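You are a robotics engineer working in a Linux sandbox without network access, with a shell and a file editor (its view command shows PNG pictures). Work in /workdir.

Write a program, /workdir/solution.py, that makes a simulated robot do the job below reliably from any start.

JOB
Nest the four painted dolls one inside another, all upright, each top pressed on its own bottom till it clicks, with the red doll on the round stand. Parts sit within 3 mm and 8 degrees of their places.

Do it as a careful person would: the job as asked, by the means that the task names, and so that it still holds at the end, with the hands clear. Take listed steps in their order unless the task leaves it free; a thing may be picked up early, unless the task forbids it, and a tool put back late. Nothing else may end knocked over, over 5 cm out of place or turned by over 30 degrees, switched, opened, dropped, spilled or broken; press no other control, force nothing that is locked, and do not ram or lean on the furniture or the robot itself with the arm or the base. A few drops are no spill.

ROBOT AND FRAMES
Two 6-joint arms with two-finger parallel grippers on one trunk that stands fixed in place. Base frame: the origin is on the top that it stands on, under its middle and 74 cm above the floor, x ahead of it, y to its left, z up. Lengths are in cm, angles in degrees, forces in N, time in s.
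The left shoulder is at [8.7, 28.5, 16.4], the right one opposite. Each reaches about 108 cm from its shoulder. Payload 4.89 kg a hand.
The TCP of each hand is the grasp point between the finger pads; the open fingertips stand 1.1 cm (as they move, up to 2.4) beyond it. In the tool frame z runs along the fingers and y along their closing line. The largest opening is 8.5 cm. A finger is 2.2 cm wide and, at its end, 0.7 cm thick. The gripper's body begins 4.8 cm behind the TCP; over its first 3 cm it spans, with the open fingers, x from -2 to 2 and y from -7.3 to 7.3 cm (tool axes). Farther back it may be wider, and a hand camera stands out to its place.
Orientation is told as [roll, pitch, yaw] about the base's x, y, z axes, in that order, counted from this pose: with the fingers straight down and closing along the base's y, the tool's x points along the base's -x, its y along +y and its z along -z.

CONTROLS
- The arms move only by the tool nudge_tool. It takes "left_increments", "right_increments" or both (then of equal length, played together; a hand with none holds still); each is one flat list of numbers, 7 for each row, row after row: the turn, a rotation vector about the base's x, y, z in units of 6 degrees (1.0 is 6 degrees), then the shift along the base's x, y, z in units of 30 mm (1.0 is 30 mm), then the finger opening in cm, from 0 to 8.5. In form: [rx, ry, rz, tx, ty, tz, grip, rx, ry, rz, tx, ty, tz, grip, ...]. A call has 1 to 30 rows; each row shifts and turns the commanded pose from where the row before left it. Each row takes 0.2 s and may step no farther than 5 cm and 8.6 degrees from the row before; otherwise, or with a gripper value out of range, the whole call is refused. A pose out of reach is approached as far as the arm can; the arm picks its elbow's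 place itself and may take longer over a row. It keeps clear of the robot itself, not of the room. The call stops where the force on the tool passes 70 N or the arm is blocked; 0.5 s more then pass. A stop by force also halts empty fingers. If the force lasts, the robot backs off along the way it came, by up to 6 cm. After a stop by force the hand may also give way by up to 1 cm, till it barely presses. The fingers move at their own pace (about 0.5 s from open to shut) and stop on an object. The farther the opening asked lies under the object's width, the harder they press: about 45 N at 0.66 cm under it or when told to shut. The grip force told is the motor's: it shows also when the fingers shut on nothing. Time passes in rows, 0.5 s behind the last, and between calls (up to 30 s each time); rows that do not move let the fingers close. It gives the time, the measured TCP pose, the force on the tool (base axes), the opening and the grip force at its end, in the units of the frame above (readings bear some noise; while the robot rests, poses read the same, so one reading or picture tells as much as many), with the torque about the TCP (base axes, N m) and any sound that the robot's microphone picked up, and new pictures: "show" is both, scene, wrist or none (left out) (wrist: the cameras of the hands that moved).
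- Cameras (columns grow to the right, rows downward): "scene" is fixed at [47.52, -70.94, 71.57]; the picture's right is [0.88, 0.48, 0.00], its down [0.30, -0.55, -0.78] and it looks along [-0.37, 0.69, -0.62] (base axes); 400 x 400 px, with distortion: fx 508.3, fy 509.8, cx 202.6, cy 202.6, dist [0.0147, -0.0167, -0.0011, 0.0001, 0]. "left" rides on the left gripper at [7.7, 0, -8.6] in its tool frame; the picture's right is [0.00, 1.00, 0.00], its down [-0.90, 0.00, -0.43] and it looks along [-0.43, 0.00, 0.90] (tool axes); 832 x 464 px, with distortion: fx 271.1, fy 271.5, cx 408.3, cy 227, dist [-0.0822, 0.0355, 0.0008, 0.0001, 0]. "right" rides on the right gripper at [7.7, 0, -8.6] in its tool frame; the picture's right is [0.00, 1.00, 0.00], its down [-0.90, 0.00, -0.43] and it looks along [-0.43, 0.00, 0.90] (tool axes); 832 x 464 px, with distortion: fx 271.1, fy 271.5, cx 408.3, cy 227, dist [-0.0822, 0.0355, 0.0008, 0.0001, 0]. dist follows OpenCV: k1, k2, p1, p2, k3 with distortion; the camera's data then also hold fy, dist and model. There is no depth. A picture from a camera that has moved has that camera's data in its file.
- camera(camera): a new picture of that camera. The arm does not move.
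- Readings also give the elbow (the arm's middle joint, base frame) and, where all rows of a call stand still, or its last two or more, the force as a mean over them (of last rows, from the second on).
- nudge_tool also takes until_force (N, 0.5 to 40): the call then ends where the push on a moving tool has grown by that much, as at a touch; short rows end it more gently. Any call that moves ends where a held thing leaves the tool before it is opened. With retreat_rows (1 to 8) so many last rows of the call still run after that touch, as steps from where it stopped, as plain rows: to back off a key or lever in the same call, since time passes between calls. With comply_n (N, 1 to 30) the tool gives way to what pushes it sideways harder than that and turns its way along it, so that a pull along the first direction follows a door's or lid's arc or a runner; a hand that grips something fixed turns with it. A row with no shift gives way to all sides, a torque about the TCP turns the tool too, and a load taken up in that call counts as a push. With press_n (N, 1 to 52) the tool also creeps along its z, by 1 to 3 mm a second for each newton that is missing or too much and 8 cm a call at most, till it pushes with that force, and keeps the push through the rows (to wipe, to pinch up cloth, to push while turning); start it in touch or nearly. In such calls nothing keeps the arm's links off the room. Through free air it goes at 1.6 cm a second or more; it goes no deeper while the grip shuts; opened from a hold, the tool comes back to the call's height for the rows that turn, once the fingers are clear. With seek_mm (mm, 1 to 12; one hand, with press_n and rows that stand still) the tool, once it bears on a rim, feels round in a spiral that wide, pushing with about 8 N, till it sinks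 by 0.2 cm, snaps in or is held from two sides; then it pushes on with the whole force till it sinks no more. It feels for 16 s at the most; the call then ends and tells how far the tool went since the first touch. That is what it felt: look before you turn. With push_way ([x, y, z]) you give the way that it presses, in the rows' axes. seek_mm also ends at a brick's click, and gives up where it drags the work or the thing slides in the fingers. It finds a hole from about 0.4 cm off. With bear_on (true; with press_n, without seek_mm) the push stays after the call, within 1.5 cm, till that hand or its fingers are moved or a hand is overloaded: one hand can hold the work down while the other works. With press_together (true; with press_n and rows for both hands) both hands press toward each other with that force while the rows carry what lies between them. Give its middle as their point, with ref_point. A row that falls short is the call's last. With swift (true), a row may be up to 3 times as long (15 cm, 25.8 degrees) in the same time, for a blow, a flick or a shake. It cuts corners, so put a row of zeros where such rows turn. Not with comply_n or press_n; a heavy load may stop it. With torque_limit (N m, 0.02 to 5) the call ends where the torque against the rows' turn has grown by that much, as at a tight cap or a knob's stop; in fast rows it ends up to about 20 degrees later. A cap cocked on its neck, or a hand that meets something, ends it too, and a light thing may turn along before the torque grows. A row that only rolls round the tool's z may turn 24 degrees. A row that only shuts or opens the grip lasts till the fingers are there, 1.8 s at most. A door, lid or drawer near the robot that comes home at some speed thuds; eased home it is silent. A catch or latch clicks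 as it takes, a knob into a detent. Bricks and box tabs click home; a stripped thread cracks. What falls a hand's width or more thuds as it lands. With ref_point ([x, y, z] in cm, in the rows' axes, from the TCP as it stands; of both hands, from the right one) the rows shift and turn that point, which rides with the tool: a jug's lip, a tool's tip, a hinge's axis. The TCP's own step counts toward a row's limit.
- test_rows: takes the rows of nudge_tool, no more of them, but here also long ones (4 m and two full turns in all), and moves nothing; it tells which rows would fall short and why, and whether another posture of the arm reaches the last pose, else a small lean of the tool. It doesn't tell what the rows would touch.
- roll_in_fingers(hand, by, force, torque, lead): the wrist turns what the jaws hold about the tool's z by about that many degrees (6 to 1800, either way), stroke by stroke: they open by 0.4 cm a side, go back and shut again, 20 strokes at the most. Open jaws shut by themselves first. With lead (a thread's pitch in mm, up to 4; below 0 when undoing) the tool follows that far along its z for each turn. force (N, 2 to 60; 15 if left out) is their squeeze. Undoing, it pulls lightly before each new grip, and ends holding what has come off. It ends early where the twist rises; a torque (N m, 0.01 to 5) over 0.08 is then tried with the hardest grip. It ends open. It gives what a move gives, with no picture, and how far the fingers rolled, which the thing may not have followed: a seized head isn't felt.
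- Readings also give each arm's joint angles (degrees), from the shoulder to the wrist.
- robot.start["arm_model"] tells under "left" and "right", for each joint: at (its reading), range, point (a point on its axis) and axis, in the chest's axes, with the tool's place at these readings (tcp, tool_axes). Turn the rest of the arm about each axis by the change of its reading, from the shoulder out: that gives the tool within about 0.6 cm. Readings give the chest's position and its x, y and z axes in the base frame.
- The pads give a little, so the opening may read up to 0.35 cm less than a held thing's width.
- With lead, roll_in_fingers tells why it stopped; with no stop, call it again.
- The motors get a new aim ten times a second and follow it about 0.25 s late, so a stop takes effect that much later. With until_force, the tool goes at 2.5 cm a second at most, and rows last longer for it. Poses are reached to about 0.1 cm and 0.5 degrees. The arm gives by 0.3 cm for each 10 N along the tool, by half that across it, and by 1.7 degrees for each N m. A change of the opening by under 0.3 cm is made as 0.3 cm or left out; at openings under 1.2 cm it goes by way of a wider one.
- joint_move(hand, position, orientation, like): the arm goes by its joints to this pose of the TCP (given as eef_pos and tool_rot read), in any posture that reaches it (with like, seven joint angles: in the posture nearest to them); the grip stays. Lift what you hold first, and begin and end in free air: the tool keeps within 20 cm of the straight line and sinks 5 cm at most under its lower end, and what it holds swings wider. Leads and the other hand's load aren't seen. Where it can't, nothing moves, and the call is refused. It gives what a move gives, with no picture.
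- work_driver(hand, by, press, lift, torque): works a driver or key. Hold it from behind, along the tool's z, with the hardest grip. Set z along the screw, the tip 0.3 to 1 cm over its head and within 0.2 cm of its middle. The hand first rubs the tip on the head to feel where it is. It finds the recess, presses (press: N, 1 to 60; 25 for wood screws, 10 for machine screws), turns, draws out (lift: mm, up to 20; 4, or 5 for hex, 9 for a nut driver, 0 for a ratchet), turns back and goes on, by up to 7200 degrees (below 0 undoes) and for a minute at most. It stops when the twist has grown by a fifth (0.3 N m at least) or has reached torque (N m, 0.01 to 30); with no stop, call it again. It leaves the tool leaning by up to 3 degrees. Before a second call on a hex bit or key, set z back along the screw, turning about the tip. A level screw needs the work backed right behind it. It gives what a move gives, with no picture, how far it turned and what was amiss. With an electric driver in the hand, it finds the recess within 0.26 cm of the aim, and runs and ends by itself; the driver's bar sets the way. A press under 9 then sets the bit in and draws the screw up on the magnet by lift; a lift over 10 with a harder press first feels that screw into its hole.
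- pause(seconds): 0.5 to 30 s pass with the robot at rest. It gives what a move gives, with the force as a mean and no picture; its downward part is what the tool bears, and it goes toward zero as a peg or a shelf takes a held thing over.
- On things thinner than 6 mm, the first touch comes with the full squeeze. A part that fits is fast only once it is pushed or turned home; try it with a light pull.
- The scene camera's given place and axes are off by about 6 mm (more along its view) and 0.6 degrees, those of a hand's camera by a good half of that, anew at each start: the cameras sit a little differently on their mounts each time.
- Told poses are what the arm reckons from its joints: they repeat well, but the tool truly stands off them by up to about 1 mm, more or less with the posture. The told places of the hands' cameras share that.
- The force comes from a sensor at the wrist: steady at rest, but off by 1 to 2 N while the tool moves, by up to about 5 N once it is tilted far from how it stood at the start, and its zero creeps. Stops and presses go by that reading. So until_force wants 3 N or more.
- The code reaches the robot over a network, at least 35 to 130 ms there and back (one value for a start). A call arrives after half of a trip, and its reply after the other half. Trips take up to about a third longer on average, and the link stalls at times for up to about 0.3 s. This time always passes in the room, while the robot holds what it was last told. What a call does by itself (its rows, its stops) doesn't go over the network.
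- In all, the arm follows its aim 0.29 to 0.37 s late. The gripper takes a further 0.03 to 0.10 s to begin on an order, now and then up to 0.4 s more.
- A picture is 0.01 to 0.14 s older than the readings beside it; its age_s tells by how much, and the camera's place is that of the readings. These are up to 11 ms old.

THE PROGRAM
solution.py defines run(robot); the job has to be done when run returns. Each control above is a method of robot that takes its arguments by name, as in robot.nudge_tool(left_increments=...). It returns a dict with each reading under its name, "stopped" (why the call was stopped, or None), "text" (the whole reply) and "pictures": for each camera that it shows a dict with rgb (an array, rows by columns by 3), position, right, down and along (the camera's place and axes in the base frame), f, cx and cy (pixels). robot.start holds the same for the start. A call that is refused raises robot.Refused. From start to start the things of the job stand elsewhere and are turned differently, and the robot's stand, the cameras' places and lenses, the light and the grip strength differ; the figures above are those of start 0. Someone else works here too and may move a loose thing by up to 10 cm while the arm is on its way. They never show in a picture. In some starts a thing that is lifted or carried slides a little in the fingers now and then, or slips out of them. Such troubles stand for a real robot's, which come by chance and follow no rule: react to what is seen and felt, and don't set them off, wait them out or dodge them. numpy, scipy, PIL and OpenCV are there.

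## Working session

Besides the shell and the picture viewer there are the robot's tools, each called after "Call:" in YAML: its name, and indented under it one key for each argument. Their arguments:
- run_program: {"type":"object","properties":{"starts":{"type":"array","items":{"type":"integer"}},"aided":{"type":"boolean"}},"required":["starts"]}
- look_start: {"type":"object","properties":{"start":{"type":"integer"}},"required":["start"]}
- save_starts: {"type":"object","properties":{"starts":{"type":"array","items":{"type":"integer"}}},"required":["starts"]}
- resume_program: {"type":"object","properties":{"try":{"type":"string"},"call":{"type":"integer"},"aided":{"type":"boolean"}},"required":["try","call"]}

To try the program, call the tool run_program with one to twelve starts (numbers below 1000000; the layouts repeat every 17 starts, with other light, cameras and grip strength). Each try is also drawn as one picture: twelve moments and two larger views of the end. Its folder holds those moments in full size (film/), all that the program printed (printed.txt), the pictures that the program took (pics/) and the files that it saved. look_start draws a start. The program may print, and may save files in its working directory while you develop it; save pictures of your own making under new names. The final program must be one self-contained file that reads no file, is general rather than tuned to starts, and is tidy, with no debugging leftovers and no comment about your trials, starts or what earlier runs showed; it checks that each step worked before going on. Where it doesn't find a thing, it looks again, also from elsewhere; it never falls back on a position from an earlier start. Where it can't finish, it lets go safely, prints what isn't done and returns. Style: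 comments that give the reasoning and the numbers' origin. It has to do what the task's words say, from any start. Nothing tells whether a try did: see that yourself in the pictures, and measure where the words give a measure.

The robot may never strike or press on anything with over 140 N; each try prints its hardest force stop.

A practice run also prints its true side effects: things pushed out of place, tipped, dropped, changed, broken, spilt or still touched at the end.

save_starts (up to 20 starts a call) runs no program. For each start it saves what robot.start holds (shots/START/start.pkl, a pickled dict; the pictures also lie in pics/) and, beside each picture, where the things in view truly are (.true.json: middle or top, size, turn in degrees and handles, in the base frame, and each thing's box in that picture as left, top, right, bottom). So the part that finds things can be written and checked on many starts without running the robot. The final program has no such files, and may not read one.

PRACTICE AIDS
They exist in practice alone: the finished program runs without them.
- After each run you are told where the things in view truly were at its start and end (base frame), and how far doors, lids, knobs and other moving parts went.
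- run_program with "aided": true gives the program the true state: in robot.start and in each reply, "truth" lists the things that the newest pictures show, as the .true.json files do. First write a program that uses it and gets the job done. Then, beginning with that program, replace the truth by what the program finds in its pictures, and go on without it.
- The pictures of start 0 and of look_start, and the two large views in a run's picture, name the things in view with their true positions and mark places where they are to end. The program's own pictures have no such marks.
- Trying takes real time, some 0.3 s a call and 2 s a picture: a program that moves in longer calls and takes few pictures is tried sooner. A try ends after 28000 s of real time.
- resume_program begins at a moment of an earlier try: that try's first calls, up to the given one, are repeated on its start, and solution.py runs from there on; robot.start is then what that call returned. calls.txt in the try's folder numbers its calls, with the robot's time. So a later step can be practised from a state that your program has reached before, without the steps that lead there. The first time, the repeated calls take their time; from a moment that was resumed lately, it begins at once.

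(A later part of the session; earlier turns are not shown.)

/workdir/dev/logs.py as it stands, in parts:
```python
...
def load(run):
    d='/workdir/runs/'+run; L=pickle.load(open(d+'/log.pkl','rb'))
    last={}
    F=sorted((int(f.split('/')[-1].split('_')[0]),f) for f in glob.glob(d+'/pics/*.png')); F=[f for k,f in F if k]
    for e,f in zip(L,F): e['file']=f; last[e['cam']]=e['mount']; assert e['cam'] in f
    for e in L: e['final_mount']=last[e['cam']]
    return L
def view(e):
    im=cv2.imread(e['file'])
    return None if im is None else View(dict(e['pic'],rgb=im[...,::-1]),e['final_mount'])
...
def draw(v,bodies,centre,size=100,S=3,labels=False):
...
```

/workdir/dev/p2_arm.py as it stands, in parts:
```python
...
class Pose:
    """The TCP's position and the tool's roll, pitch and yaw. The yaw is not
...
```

```bash
cd /workdir/dev
grep "green bottom" ../runs/013_start4/debug.txt | cut -c1-150 | tail -8; grep NOTE ../runs/013_*/debug.txt | awk '{print}' | grep -c .; grep -h NOTE ../runs/013_start10/debug.txt | cut -c1-110 | head -12; cat > /tmp/t.py <<'E'
import sys; sys.path.insert(0,'/workdir/dev')
from logs import *
ims=[]
def add(run,ns,name=None):
    L={e['n']:e for e in load(run)}
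    for n in ns:
        e=L[min(L,key=lambda k:abs(k-n))]; v=view(e); P=Pose(*e['pose'])
        ims.append(draw(v,[],e['truth'][name]['centre'] if name else P.position+P.axes[:,2]*1,170,2))
add('013_start4',[317,320,327,337]); add('013_start10',[283],'blue doll bottom'); add('013_start3',[234],'little yellow doll');add('013_start6',[343],'blue doll bottom');add('013_start4',[216],'little yellow doll')
cv2.imwrite('/tmp/a.png',np.vstack([np.hstack(ims[:4]),np.hstack(ims[4:])]))
E
python3 /tmp/t.py
```

```text
[301 363s] PLAN green bottom -> bare table [23.69 18.36  0.  ] left [  0. -16.   0.] tests 54
[307 369s]   locate green bottom [23.63 18.52  0.  ] tilt 0 q 0.81 err [0.03 0.02 0.04] ttilt 0
[311 374s]   locate green bottom [23.58 18.52  0.  ] tilt 0 q 0.67 err [-0.02  0.02  0.04] ttilt 0
[316 379s]   locate green bottom [23.57 18.5   0.  ] tilt 0 q 0.47 err [-0.03  0.    0.04] ttilt 0
[321 382s] NOTE green bottom lifted z 6.2 d [-0.05  0.02  0.05] 0 196.6 3.33
[327 391s] NOTE green bottom there z 11.2 d [-0.25 -0.05 -4.8 ] 7 -155.4 3.25
[330 398s] NOTE green bottom waited z 11.2 d [-0.22  0.05 -4.79] 7 -155.4 3.25
[337 407s] NOTE green bottom back z 6.3 d [-0.17 -0.03 -4.71] 7 -155.4 3.25
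74
[115 123s] NOTE blue top lifted z 6.4 d [ 0.01 -0.05 -0.03] 0 14.300000000000004 3.28
[159 166s] NOTE red top lifted z 6.9 d [ 0.01 -0.01  0.01] 0 -87.8 4.2
[189 196s] NOTE yellow doll lifted z 7.0 d [ 0.   -0.04 -0.01] 1 29.30000000000001 1.47
[196 203s] NOTE yellow doll there z 12.0 d [-0.   -0.12  0.  ] 1 29.30000000000001 1.47
[199 210s] NOTE yellow doll waited z 12.0 d [-0.   -0.12  0.  ] 1 29.30000000000001 1.47
[206 218s] NOTE yellow doll back z 7.0 d [ 0.03 -0.07  0.05] 1 29.30000000000001 1.47
[234 244s] NOTE red bottom lifted z 7.3 d [ 0.02  0.02 -0.03] 0 -17.70000000000001 5.75
[241 252s] NOTE red bottom there z 12.3 d [-0.01 -0.02  0.03] 0 -17.70000000000001 5.75
[244 259s] NOTE red bottom waited z 12.3 d [-0.01 -0.01  0.03] 0 -17.70000000000001 5.75
[251 268s] NOTE red bottom back z 7.3 d [ 0.03 -0.03 -0.03] 0 -17.70000000000001 5.75
[275 290s] NOTE blue bottom lifted z 6.8 d [ 0.02 -0.01 -0.04] 0 90.20000000000002 4.56
[305 317s] NOTE green bottom lifted z 6.2 d [-0.1  -0.06 -0.04] 0 -178.6 3.32
```

View /tmp/a.png

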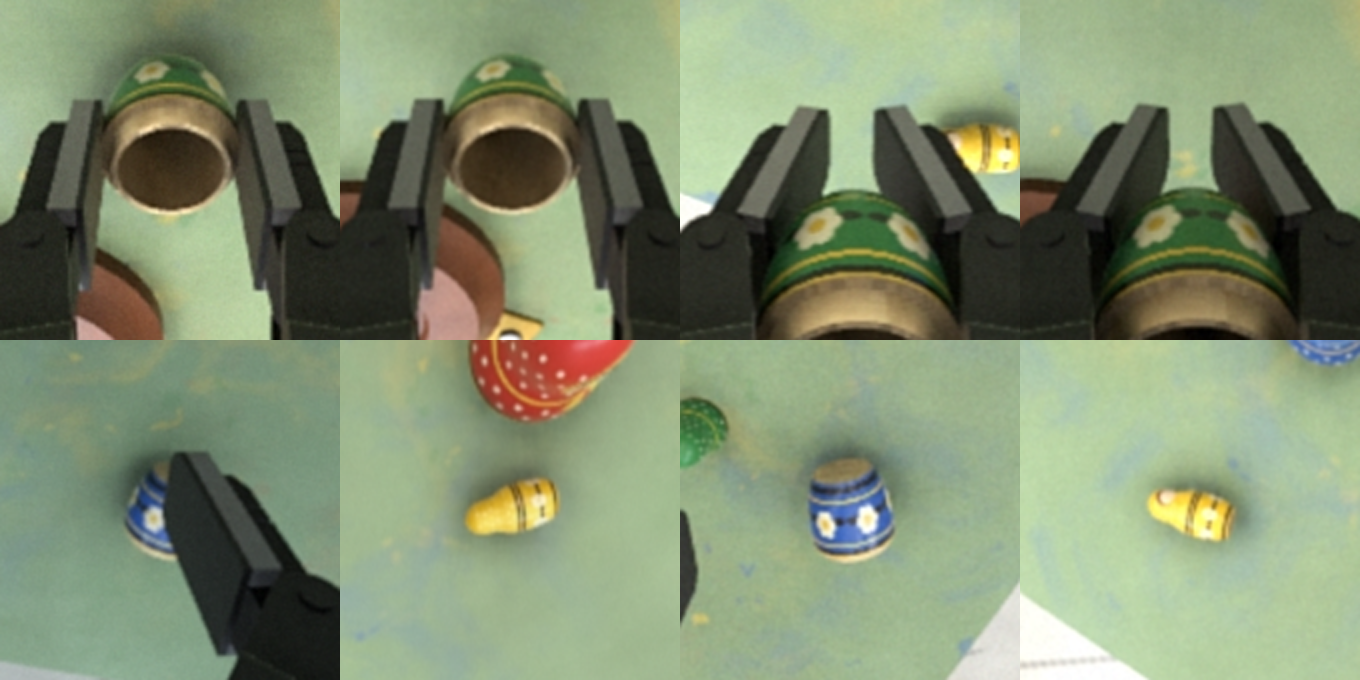

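```bash
cd /workdir/dev; wc -l p1_vision.py p2_arm.py p3_job.py debug.py logs.py; cat p1_vision.py
```

```text
  637 p1_vision.py
  313 p2_arm.py
  470 p3_job.py
   73 debug.py
   27 logs.py
 1520 total
"""Nest four painted dolls and leave them on the round stand.

The dolls are closed from the inside out: a doll sticks out of the next
bottom and can be held by its head, while fingers would not fit between two
bottoms. Every part is a turned shape of known outline. It is found by its
colours and then measured by fitting that outline to the edges in a hand
camera's picture. A loop picks the next step from what was last seen, so a
part that was moved or dropped is simply looked for and handled again.

Lengths are in cm, angles in degrees, forces in N, all in the base frame.
"""
import copy
import itertools

import cv2
import numpy as np
from scipy.optimize import least_squares
from scipy.spatial.transform import Rotation

UP = np.array([0.0, 0.0, 1.0])


def unit(vectors):
    return vectors / np.linalg.norm(vectors, axis=-1, keepdims=True)


def level_distance(a, b):
    return float(np.hypot(a[0] - b[0], a[1] - b[1]))


def angle_between(a, b):
    return float(np.degrees(np.arccos(np.clip(np.dot(a, b), -1, 1))))


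def frames_about(axes):
    """Right-handed frames (as columns) whose third axis is the given one."""
    helper = np.where(np.abs(axes[..., :1]) < 0.8, [1.0, 0, 0], [0, 1.0, 0])
    second = unit(np.cross(axes, helper))
    return np.stack([np.cross(second, axes), second, axes], axis=-1)


# --------------------------------------------------------------------------
# The parts
# --------------------------------------------------------------------------

# What a pixel can show. Grey stands for shadows, the floor and the like,
# black for the robot's fingers.
GREY, TABLE, YELLOW, GREEN, BLUE, RED, WOOD, HOLLOW, BROWN, BLACK = range(10)

# Measures of the parts, taken from side views of them. All four dolls share
# one outline, given as (radius / greatest radius, height / full height).
DOLL_SIZES = {YELLOW: ("yellow", 1.03, 4.0), GREEN: ("green", 1.64, 6.6),
              BLUE: ("blue", 2.27, 9.2), RED: ("red", 2.90, 11.8)}
DOLL_OUTLINE = np.array([
    (0.66, 0.00), (0.80, 0.06), (0.91, 0.14), (0.97, 0.23), (0.99, 0.32),
    (0.99, 0.42), (0.97, 0.49), (0.90, 0.56), (0.77, 0.63), (0.70, 0.69),
    (0.70, 0.77), (0.66, 0.84), (0.555, 0.90), (0.40, 0.95), (0.20, 0.985)])
SEAM = 0.42          # top meets bottom at this share of the height
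LIP_HEIGHT = 0.5     # the bare cone above the seam, on which the top sits
LIP_TAPER = 0.28     # it narrows by this much, which guides the top home
WALL = 0.44          # greatest radius less the radius of the mouth
FLOOR = 0.4          # thickness of a bottom's floor, found by touch
STAND_OUTLINE = [(5.36, 0.0), (5.36, 0.73), (4.38, 1.92)]
STAND_SEAT = 1.6     # height of the recess's floor, found by touch
STAND_TABS = 7.4     # its two brass tabs reach this far from its middle


class Grip:
    """Where a part is held: the height of its widest ring there, the width
    of that ring, and how far the fingertips go past it."""

    def __init__(self, height, width, depth):
        self.height, self.width, self.depth = height, width, depth


class Shape:
    """A turned part, with its origin in the middle of its lower face.

    coats gives the colour of each stretch of the outline, the two end faces
    included. mouth is the (radius, height) of a bottom's opening; what
    stands out above it is loose, and so is left out of the contour. seat
    is the height at which the next part comes to rest."""

    def __init__(self, name, paint, outline, coats, grip=None, mouth=None, seat=0.0):
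        self.name, self.paint = name, paint
        self.grip, self.mouth, self.seat = grip, mouth, seat
        self.coats = sorted(set(coats))
        outline = np.asarray(outline, float)
        self.radius, self.height = outline.max(axis=0)
        self.profile = np.vstack([(0, 0), outline, (0, self.height)])
        step = np.diff(self.profile, axis=0)
        self.lengths = np.linalg.norm(step, axis=1)
        self.slopes = unit(np.column_stack([step[:, 1], -step[:, 0]]))
        self._scatter_spots(np.asarray(coats))

    def _scatter_spots(self, coats, count=360):
        """Spots of equal area all over the skin, on a golden-angle spiral."""
        radii = self.profile[:, 0]
        areas = np.pi * self.lengths * (radii[:-1] + radii[1:])
        share = (np.arange(count) + 0.5) / count * areas.sum()
        stretch = np.searchsorted(np.cumsum(areas), share)
        part = 1 - (np.cumsum(areas)[stretch] - share) / areas[stretch]
        r0, r1 = radii[stretch], radii[stretch + 1]
        radius = np.sqrt(r0 ** 2 + part * (r1 ** 2 - r0 ** 2))
        along = stretch + part * (r0 + r1) / (r0 + radius)
        turn = np.arange(count) * np.pi * (3 - np.sqrt(5))
        self.spots = self.points(along, turn)
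        self.spot_normals = self._swing(self.slopes[stretch], turn)
        self.spot_coats = coats[stretch]
        self.spot_area = areas.sum() / count

    @staticmethod
    def _swing(flat, turn):
        return np.column_stack([flat[:, 0] * np.cos(turn),
                                flat[:, 0] * np.sin(turn), flat[:, 1]])

    def points(self, along, turn):
        """Points of the skin; along counts the profile's corners."""
        corners = np.arange(len(self.profile))
        flat = [np.interp(along, corners, c) for c in self.profile.T]
        return self._swing(np.column_stack(flat), turn)

    def depth_below_origin(self, axes):
        """How far the lowest point lies under the origin, for these axes."""
        upright = np.asarray(axes)[..., 2:]
        radii, heights = self.profile.T
        lean = np.sqrt(np.maximum(0, 1 - upright ** 2))
        return (radii * lean - heights * upright).max(axis=-1)

    def hides(self, eye, points):
        """Which sight lines to these points pass well through the shape."""
        rays = unit(points - eye)
        nearest = rays @ (UP * self.height / 2 - eye)
        reach = np.hypot(self.radius, self.height / 2)
        steps = nearest[:, None] + np.linspace(-reach, reach, 48)
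        x, y, z = np.moveaxis(eye + steps[..., None] * rays[:, None], -1, 0)
        radii, heights = self.profile[1:-1].T
        inside = np.hypot(x, y) < np.interp(z, heights, radii) - 0.03
        return (inside & (z > 0.03) & (z < self.height - 0.03)).any(axis=1)

    def contour(self, eye, spacing=0.12):
        """The outline as the eye sees it: points, their outward directions,
        and which of them belong to the mouth rather than to the skin.

        A sight line grazes each conical stretch along two straight lines;
        arcs of the corner rings join them."""
        bearing, span = np.arctan2(eye[1], eye[0]), np.hypot(eye[0], eye[1])
        offset = (self.slopes * (self.profile[:-1] - (0, eye[2]))).sum(axis=1)
        cosine = offset / np.maximum(self.slopes[:, 0] * span, 1e-9)
        graze = np.arccos(np.clip(cosine, -1, 1))
        marks = []
        for i, length in enumerate(self.lengths):
            sweep = graze[i] - graze[i - 1] if i else 0
            count = int(round(sweep * self.profile[i, 0] / spacing))
            marks += [(i, graze[i] - sweep * (k + 0.5) / count)
                      for k in range(count)]
            count = int(round(length / spacing)) if abs(cosine[i]) < 1 else 0
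            marks += [(i + (k + 0.5) / count, graze[i]) for k in range(count)]
        along, turn = np.array(marks).T
        along, turn = np.tile(along, 2), bearing + np.concatenate([turn, -turn])
        points = self.points(along, turn)
        top = self.mouth[1] if self.mouth else self.height
        outward = points - UP * top / 2
        skin = len(points)
        if self.mouth and eye[2] > top + 1:
            ring = np.arange(0, 2 * np.pi, spacing / self.mouth[0])
            rim = self._swing(np.tile(self.mouth, (len(ring), 1)), ring)
            points, turn = np.vstack([points, rim]), np.concatenate([turn, ring])
            outward = np.vstack([outward, rim * (1, 1, 0)])
        tangent = np.column_stack([-np.sin(turn), np.cos(turn), 0 * turn])
        normals = unit(np.cross(tangent, points - eye))
        normals *= np.sign((normals * outward).sum(axis=1))[:, None]
        keep = (points[:, 2] < top + 1e-6) & ~self.hides(eye, points)
        return points[keep], normals[keep], (np.arange(len(points)) >= skin)[keep]


def doll_outline(paint):
    return np.vstack([DOLL_OUTLINE, (0.04, 1.0)]) * DOLL_SIZES[paint][1:]


def head_grip(paint, cut=0.0):
    """The head is widest at 0.76 of the height. The fingertips end in the
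    neck, where the shoulders back them up under a push."""
    _, radius, height = DOLL_SIZES[paint]
    return Grip(0.76 * height - cut, 1.43 * radius, 0.105 * height)


def whole_doll(paint):
    outline = doll_outline(paint)
    return Shape(f"{DOLL_SIZES[paint][0]} doll", paint, outline,
                 [paint] * (len(outline) + 1), head_grip(paint))


def doll_top(paint):
    name, _, height = DOLL_SIZES[paint]
    outline = doll_outline(paint) - (0, SEAM * height)
    outline = outline[outline[:, 1] > -0.01]
    return Shape(f"{name} top", paint, outline, [HOLLOW] + [paint] * len(outline),
                 head_grip(paint, SEAM * height))


def doll_bottom(paint, inner=None):
    """A bottom, empty or with the inner doll standing in it. It is held by
    its belly, a short cylinder below the seam."""
    name, radius, height = DOLL_SIZES[paint]
    outline = doll_outline(paint)
    outline = outline[outline[:, 1] < SEAM * height + 0.01]
    rim = SEAM * height + LIP_HEIGHT
    mouth = (radius - WALL, rim)
    coats = [paint] * len(outline) + [WOOD, WOOD, HOLLOW]
    outline = np.vstack([outline, (radius - LIP_TAPER, rim), mouth])
    if inner:
        doll = doll_outline(inner) + (0, FLOOR)
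        upper = doll[doll[:, 1] > rim + 0.05]
        waist = np.interp(rim, doll[:, 1], doll[:, 0])
        outline = np.vstack([outline, (waist, rim + 0.01), upper])
        coats[-1:] = [inner] * (len(upper) + 2)
    return Shape(f"{name} bottom" + (" with a doll in it" if inner else ""),
                 paint, outline, coats, Grip(0.37 * height, 2 * radius, 0.08 * height),
                 mouth, SEAM * height if inner else FLOOR)


INNER = {GREEN: YELLOW, BLUE: GREEN, RED: BLUE}
DOLL = {paint: whole_doll(paint) for paint in DOLL_SIZES}
TOP = {paint: doll_top(paint) for paint in INNER}
BOTTOM = {paint: doll_bottom(paint) for paint in INNER}
FILLED = {paint: doll_bottom(paint, inner) for paint, inner in INNER.items()}
STAND = Shape("stand", BROWN, STAND_OUTLINE, [BROWN] * 4, seat=STAND_SEAT)
BARE = Shape("bare table", TABLE, [(4.0, 0.0), (4.0, 0.01)], [TABLE] * 3)


class Body:
    """A shape somewhere: its origin and the direction of its axis."""

    def __init__(self, shape, origin, axis=UP):
        self.shape = shape
        self.origin, self.axis = np.array(origin, float), np.array(axis, float)

    @property
    def middle(self):
        return self.origin + self.axis * self.shape.height / 2

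    @property
    def tilt(self):
        return angle_between(self.axis, UP)

    @property
    def lowest(self):
        return self.origin[2] - self.shape.depth_below_origin(self.axis)

    @property
    def highest(self):
        return self.origin[2] + self.shape.depth_below_origin(-self.axis)

    def to_own(self, points):
        return (points - self.origin) @ frames_about(self.axis)

    def from_own(self, points):
        return self.origin + points @ frames_about(self.axis).T

    def moved(self, turn, shift):
        return Body(self.shape, turn @ self.origin + shift, turn @ self.axis)

    def distance(self, points):
        """From points to the cylinder that encloses the shape."""
        own = self.to_own(points)
        half = self.shape.height / 2
        radial = np.hypot(own[..., 0], own[..., 1]) - self.shape.radius
        axial = np.abs(own[..., 2] - half) - half
        return (np.hypot(np.maximum(radial, 0), np.maximum(axial, 0))
                + np.minimum(np.maximum(radial, axial), 0))


# --------------------------------------------------------------------------
# Pictures
# --------------------------------------------------------------------------

def _evidence_table():
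    """How much a pixel's colour (column) speaks for a coat (row)."""
    table = np.full((10, 10), -0.4)     # things in front
    table[:, [GREY, BLACK]], table[:, TABLE] = 0.0, -1.0
    table[YELLOW:RED + 1, WOOD] = -0.2  # faces and flowers
    table[YELLOW:RED + 1, YELLOW:RED + 1] = -1.0
    table[GREEN:RED + 1, YELLOW] = 0.0  # each doll has yellow trimmings
    table[RED, BROWN] = table[BROWN, HOLLOW] = table[HOLLOW, BROWN] = 0.0
    table[WOOD, HOLLOW] = 0.0           # a lip in the shade
    np.fill_diagonal(table, 1.0)
    return table


EVIDENCE = _evidence_table()


class View:
    """A picture with its camera. mount corrects the camera's told place by
    a shift (cm) and a turn (radians) in its own axes."""

    def __init__(self, picture, mount=np.zeros(6)):
        self.picture = picture
        self.rgb = picture["rgb"].astype(np.float32)
        self.remount(mount)
        smooth = cv2.GaussianBlur(self.rgb, (0, 0), 0.7) + 4
        self.table_colour = self._table_colour(smooth)
        self.colours = self._classify(smooth / self.table_colour)

    def remount(self, mount):
        told = np.array([self.picture[k] for k in ("right", "down", "along")])
        self.axes = Rotation.from_rotvec(mount[3:]).as_matrix() @ told
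        self.eye = np.array(self.picture["position"]) + mount[:3] @ told

    def project(self, points):
        """Pixels of points; what is behind the lens lands far outside."""
        lens = self.picture
        x, y, z = np.moveaxis((points - self.eye) @ self.axes.T, -1, 0)
        x, y = x / np.maximum(z, 1e-3), y / np.maximum(z, 1e-3)
        k1, k2, p1, p2, k3 = lens["dist"]
        r2 = np.minimum(x * x + y * y, 5.0)     # beyond the picture's corners
        gain = 1 + r2 * (k1 + r2 * (k2 + r2 * k3))
        u = x * gain + 2 * p1 * x * y + p2 * (r2 + 2 * x * x)
        v = y * gain + 2 * p2 * x * y + p1 * (r2 + 2 * y * y)
        return np.stack([lens["f"] * u + lens["cx"],
                         lens["fy"] * v + lens["cy"]], axis=-1)

    def on_level(self, pixels, height):
        """Where the sight lines of pixels meet a level plane."""
        lens = self.picture
        matrix = np.array([[lens["f"], 0, lens["cx"]],
                           [0, lens["fy"], lens["cy"]], [0, 0, 1]])
        flat = cv2.undistortPoints(np.reshape(pixels, (-1, 1, 2)).astype(float),
                                   matrix, np.array(lens["dist"], float))[:, 0]
        rays = np.column_stack([flat, np.ones(len(flat))]) @ self.axes
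        drop = np.minimum(rays[:, 2:], -1e-3)
        return self.eye + rays * (height - self.eye[2]) / drop

    def shows(self, pixels, border=0):
        size = np.array(self.rgb.shape[1::-1]) - 1
        return ((pixels >= border) & (pixels <= size - border)).all(axis=-1)

    def colours_at(self, pixels):
        inside = self.shows(pixels)
        u, v = np.moveaxis(np.rint(pixels * inside[..., None]).astype(int), -1, 0)
        return np.where(inside, self.colours[v, u], GREY)

    def _table_colour(self, smooth):
        """The commonest colour between the arms' feet. Dividing by it takes
        out the light's and the camera's tint and brightness."""
        v, u = np.mgrid[0:smooth.shape[0]:6, 0:smooth.shape[1]:6].reshape(2, -1)
        x, y, _ = self.on_level(np.column_stack([u, v]), 0).T
        between = (x > -10) & (x < 58) & (np.abs(y) < 42)
        colours = smooth[v, u][between if between.sum() > 200 else ...]
        light = colours.sum(axis=1)
        colours = colours[light > 0.5 * np.percentile(light, 85)]
        tints = np.log(colours[:, [0, 2]] / colours[:, [1]])
        trials = tints[::max(1, len(tints) // 100)]
        near = np.linalg.norm(tints - trials[:, None], axis=2) < 0.08
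        return np.median(colours[near[near.sum(axis=1).argmax()]], axis=0)

    @staticmethod
    def _classify(ratio):
        """The bounds lie in the gaps between the clusters that the coats
        form in log(red / green) and log(blue / green), with the table at 0."""
        red = np.log(ratio[..., 0] / ratio[..., 1])
        blue = np.log(ratio[..., 2] / ratio[..., 1])
        light = ratio.mean(axis=2)
        warm = (red > 0.21) & (blue > -0.42) & (blue < 0.3 * red + 0.05)
        rules = [
            (RED, (red > 0.72) & (blue > -0.55)),
            (YELLOW, (blue < -0.62) & (red > 0.05)),
            (GREEN, (red < -0.22) & (blue < 0.02)),
            (BLUE, (red < -0.08) & (blue > 0.5)),
            (TABLE, (red + 0.8 * blue < 0.16) & (np.abs(red) < 0.24)
             & (np.abs(blue) < 0.33) & (light > 0.7)),
            (BROWN, warm & (red > 0.42)),
            (WOOD, warm & (light > 0.68) & (blue > -0.28)),
            (HOLLOW, warm & (light <= 0.68)),
            (BLACK, light < 0.35)]
        return np.select([rule for _, rule in rules],
                         [colour for colour, _ in rules], GREY).astype(np.uint8)

    def blobs(self, colours, height, least_area):
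        """The middles of patches of these colours, put at a given height."""
        mask = np.isin(self.colours, colours).astype(np.uint8)
        mask = cv2.morphologyEx(mask, cv2.MORPH_CLOSE, np.ones((3, 3)))
        _, _, stats, middles = cv2.connectedComponentsWithStats(mask)
        if len(middles) < 2:
            return np.empty((0, 3))
        places = self.on_level(middles[1:], height)
        scale = (places - self.eye) @ self.axes[2] / self.picture["f"]
        areas = stats[1:, cv2.CC_STAT_AREA]
        return places[(areas >= 10) & (areas * scale ** 2 > least_area)]

    def cover(self, bodies, border):
        """A mask of what the bodies cover, with a border (pixels)."""
        mask = np.zeros(self.colours.shape, np.uint8)
        for body in bodies:
            pixels = self.project(body.from_own(body.shape.spots))
            pixels = pixels[self.shows(pixels, -100)].astype(np.int32)
            if len(pixels) > 2:
                hull = cv2.convexHull(pixels)
                cv2.fillConvexPoly(mask, hull, 1)
                cv2.polylines(mask, [hull], True, 1, 2 * border + 1)
        return mask > 0

    def without(self, body):
        """This view with a body in the foreground blacked out."""
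        view = copy.copy(self)
        view.colours = np.where(self.cover([body], 1), BLACK, self.colours)
        return view

    def edges(self, body, reach, others=()):
        """Edges within reach (pixels) of the body's contour: the contour's
        points in the body's frame, the edges' pixels and their normals, and
        how many points were tried. None is tried next to other bodies."""
        own, normals, mouth = body.shape.contour(body.to_own(self.eye))
        pixels = self.project(body.from_own(own))
        across = unit(self.project(body.from_own(own + 0.02 * normals)) - pixels)
        tried = self.shows(pixels, reach + 3)
        u, v = np.rint(pixels * tried[:, None]).astype(int).T
        tried &= ~self.cover(others, reach + 1)[v, u]
        steps = np.arange(-reach - 1.25, reach + 1.3, 0.25)
        lines = pixels[:, None] + steps[:, None] * across[:, None]
        aside = (across[:, ::-1] * (1, -1))[:, None]
        seen = sum(cv2.remap(self.rgb, (lines + k * aside).astype(np.float32),
                             None, cv2.INTER_LINEAR) for k in (-1, 0, 1)) / 3
        # The fingers are far darker than the table, and hide what they touch.
        tried &= mouth | (seen[:, -1].sum(axis=1) > 0.35 * self.table_colour.sum())
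        # A lens blurs in linear light, so the picture's gamma is undone.
        seen = (seen / self.table_colour) ** 2.2
        # Shadows only darken the table, so along the skin tint counts for
        # more than brightness, and the outermost clear edge is taken.
        seen -= 0.7 * seen.mean(axis=2, keepdims=True) * ~mouth[:, None, None]
        slope = np.linalg.norm(seen[:, 6:] - seen[:, :-6], axis=2)
        before, here, after = slope[:, :-4], slope[:, 2:-2], slope[:, 4:]
        least = np.where(mouth, 0.9, 0.35) * here.max(axis=1)
        peaks = ((here >= slope[:, 1:-3]) & (here > slope[:, 3:-1])
                 & (here > np.maximum(least, 0.05)[:, None]))
        best = np.arange(len(own)), peaks.shape[1] - 1 - peaks[:, ::-1].argmax(axis=1)
        bend = np.minimum(before[best] - 2 * here[best] + after[best], -1e-6)
        offset = steps[5:-5][best[1]] + np.clip(
            0.25 * (before[best] - after[best]) / bend, -0.25, 0.25)
        found = tried & peaks.any(axis=1)
        edges = pixels + offset[:, None] * across
        return own[found], edges[found], across[found], int(tried.sum())


# --------------------------------------------------------------------------
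# Finding and measuring
# --------------------------------------------------------------------------

LEAST_MATCH = 0.15   # a part in plain view scores 0.3 to 0.8


def match(shape, origins, axes, views):
    """For each pose, how well the pictures' colours agree with the shape:
    near 1 for a full match, 0 if hidden, -1 on the bare table. The shape's
    own colours just outside its contour count against it, since they show
    that the thing is larger."""
    frames = frames_about(axes).transpose(0, 2, 1)
    points = origins[:, None] + shape.spots @ frames
    normals = shape.spot_normals @ frames
    agreed, area = 0.0, 20.0     # a few pixels alone shall not convince
    for view in views:
        sight = view.eye - points
        depth = np.maximum(-sight @ view.axes[2], 1.0)
        pixels = view.project(points)
        weight = (np.maximum(0, (normals * sight).sum(axis=2)) / depth ** 3
                  * shape.spot_area * view.picture["f"] ** 2 * view.shows(pixels))
        colours = view.colours_at(pixels)
        weight *= np.where(colours == BLACK, 0.2, 1.0)
        evidence = EVIDENCE[shape.spot_coats, colours]
        outside = view.colours_at(view.project(halo(shape, origins, axes, view.eye)))
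        excess = np.isin(outside, shape.coats).mean(axis=1, keepdims=True)
        agreed = agreed + (weight * (evidence - 0.8 * excess)).sum(axis=1)
        area = area + weight.sum(axis=1)
    return agreed / area


def halo(shape, origins, axes, eye, gap=0.3):
    """For each pose, points all round the shape as the eye sees it, a gap
    outside it. Each is the shape's farthest point in one direction."""
    sight = unit(origins + axes * shape.height / 2 - eye)
    turns = np.linspace(0, 2 * np.pi, 20, endpoint=False)
    ways = (np.column_stack([np.cos(turns), np.sin(turns), 0 * turns])
            @ frames_about(sight).transpose(0, 2, 1))
    # Tipped back by the angle that the shape fills, they touch it as the
    # sight lines do.
    size = np.hypot(shape.radius, shape.height / 2) / np.linalg.norm(
        origins + axes * shape.height / 2 - eye, axis=1)
    ways = unit(ways - 0.7 * (size[:, None] * sight)[:, None])
    axial = (ways * axes[:, None]).sum(axis=2, keepdims=True)
    radial = ways - axial * axes[:, None]
    spread = np.linalg.norm(radial, axis=2, keepdims=True) + 1e-9
    radii, heights = shape.profile.T
    best = (spread * radii + axial * heights).argmax(axis=2)[..., None]
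    return (origins[:, None] + heights[best] * axes[:, None]
            + radii[best] * radial / spread + gap * ways)


def agreement(body, views):
    return float(match(body.shape, body.origin[None], body.axis[None], views)[0])


def settle(body, views, shift, lean=0.0, rise=0.0):
    """The best matching pose near the body's, by a narrowing random search,
    and its score. Without rise its lowest point keeps its height."""
    shape, rng = body.shape, np.random.default_rng(0)
    middle, axis = body.middle, body.axis
    rounds, count = (9, 90) if lean else (5, 40)
    for narrowing in 0.68 ** np.arange(rounds):
        noise = rng.normal(size=(2, count, 3)) * narrowing
        noise[:, 0] = 0
        axes = unit(axis + noise[0] * np.radians(lean))
        origins = middle + noise[1] * (shift, shift, rise) - axes * shape.height / 2
        resting = shape.depth_below_origin(axes)
        origins[:, 2] = (np.maximum(origins[:, 2], resting) if rise
                         else resting + body.lowest)
        scores = match(shape, origins, axes, views)
        best = np.argsort(-scores)[:4]
        axis = unit(axes[best].mean(axis=0))
        middle = origins[best].mean(axis=0) + axis * shape.height / 2
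    return Body(shape, origins[best[0]], axes[best[0]]), float(scores[best[0]])


def misfit(view, body, own, edges, across):
    return ((view.project(body.from_own(own)) - edges) * across).sum(axis=1)


def measure(body, view, rise=0.0, lean=0.0, others=()):
    """The body fitted to the edges, and the share of its contour that lies
    within a pixel of one. lean and rise tell how unsure its axis and its
    height are; without rise its lowest point keeps its height."""
    spread = np.array([0.5, 0.5, rise, np.radians(lean), np.radians(lean)])
    frame = frames_about(body.axis)

    def posed(values):
        change = values * spread
        axis = unit(body.axis + frame[:, :2] @ change[3:])
        moved = Body(body.shape, body.middle + change[:3]
                     - axis * body.shape.height / 2, axis)
        if not rise:
            moved.origin[2] += body.lowest - moved.lowest
        return moved

    values = np.zeros(5)
    for reach in (4, 3, 2):
        *trace, tried = view.edges(posed(values), reach, others)
        if len(trace[0]) < 12:
            return body, 0.0
        values = least_squares(
            lambda v: np.concatenate([misfit(view, posed(v), *trace), v]),
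            values, loss="cauchy", f_scale=reach / 4, max_nfev=12).x
    close = np.abs(misfit(view, posed(values), *trace)) < 1
    return posed(values), close.sum() / tried


def ground(place, stand):
    """The height of what a thing at this place rests on."""
    off = level_distance(place, stand.origin) if stand else np.inf
    top_radius, top = STAND_OUTLINE[-1]
    return STAND_SEAT if off < 0.8 else top if off < top_radius else 0.0


def candidates(shape, views, stand=None, fallen=False):
    """(score, body) for each place where the shape may be. With fallen it
    may also lie or stand on its head."""
    colours = shape.coats if shape.mouth else [shape.paint]
    places = []
    for view in views:
        for place in view.blobs(colours, 0.6 * shape.height, 0.5 * shape.radius ** 2):
            # The arms reach no farther than this.
            if (-25 < place[0] < 85 and abs(place[1]) < 80
                    and all(level_distance(place, p) > 1 for p in places)):
                places.append(place)
    stances = [(UP[None], 0.0)]
    if fallen:
        turns = np.radians(np.arange(0, 360, 20))
        stances.append((np.column_stack([np.cos(turns), np.sin(turns), 0 * turns]), 10.0))
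        if shape.mouth:
            stances.append((-UP[None], 0.0))
    found = []
    for place, (axes, lean) in itertools.product(places, stances):
        origins = place - axes * shape.height / 2
        origins[:, 2] = shape.depth_below_origin(axes) + ground(place, stand)
        scores = match(shape, origins, axes, views)
        for i in np.argsort(-scores)[:3]:
            if scores[i] > -0.45:
                body, score = settle(Body(shape, origins[i], axes[i]), views, 0.9, lean)
                height = ground(body.middle, stand)
                if abs(height - body.lowest) > 0.1:
                    body.origin[2] += height - body.lowest
                    body, score = settle(body, views, 0.4, lean / 2)
                found.append((score, body))
    return found


def overlap(a, b):
    """Whether two bodies claim the same place."""
    return min(a.distance(b.middle) - 0.6 * b.shape.radius,
               b.distance(a.middle) - 0.6 * a.shape.radius) < 0


def assign(entries, taken=()):
    """{shape: (score, body)}: the best matches that leave each other room."""
    found, taken = {}, list(taken)
    for score, body in sorted(entries, key=lambda entry: -entry[0]):
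        if (score > LEAST_MATCH and body.shape not in found
                and not any(overlap(body, other) for other in taken)):
            found[body.shape] = score, body
            taken.append(body)
    return found


def calibrate(views, stand):
    """The camera's mount and the stand, from views of it from all sides.
    Also gives the typical misfit in pixels."""
    # The mount is off by about 0.4 cm and 0.35 degrees, says its maker.
    spread = np.array([0.4] * 3 + [np.radians(0.35)] * 3 + [1.0] * 2)

    def solution(values):
        change = values * spread
        for view in views:
            view.remount(change[:6])
        return change[:6], Body(STAND, stand.origin + (*change[6:], 0))

    def misfits(values):
        body = solution(values)[1]
        return np.concatenate([misfit(view, body, *trace[:3])
                               for view, trace in zip(views, traces)] + [values])

    values = np.zeros(8)
    guesses = [settle(stand, [view], 0.6)[0] for view in views]
    for reach in (9, 5, 3, 2):
        traces = [view.edges(body, reach) for view, body in zip(views, guesses)]
        values = least_squares(misfits, values, loss="cauchy",
                               f_scale=reach / 4, max_nfev=20).x
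        guesses = [solution(values)[1]] * len(views)
    return *solution(values), float(np.median(np.abs(misfits(values))))
```

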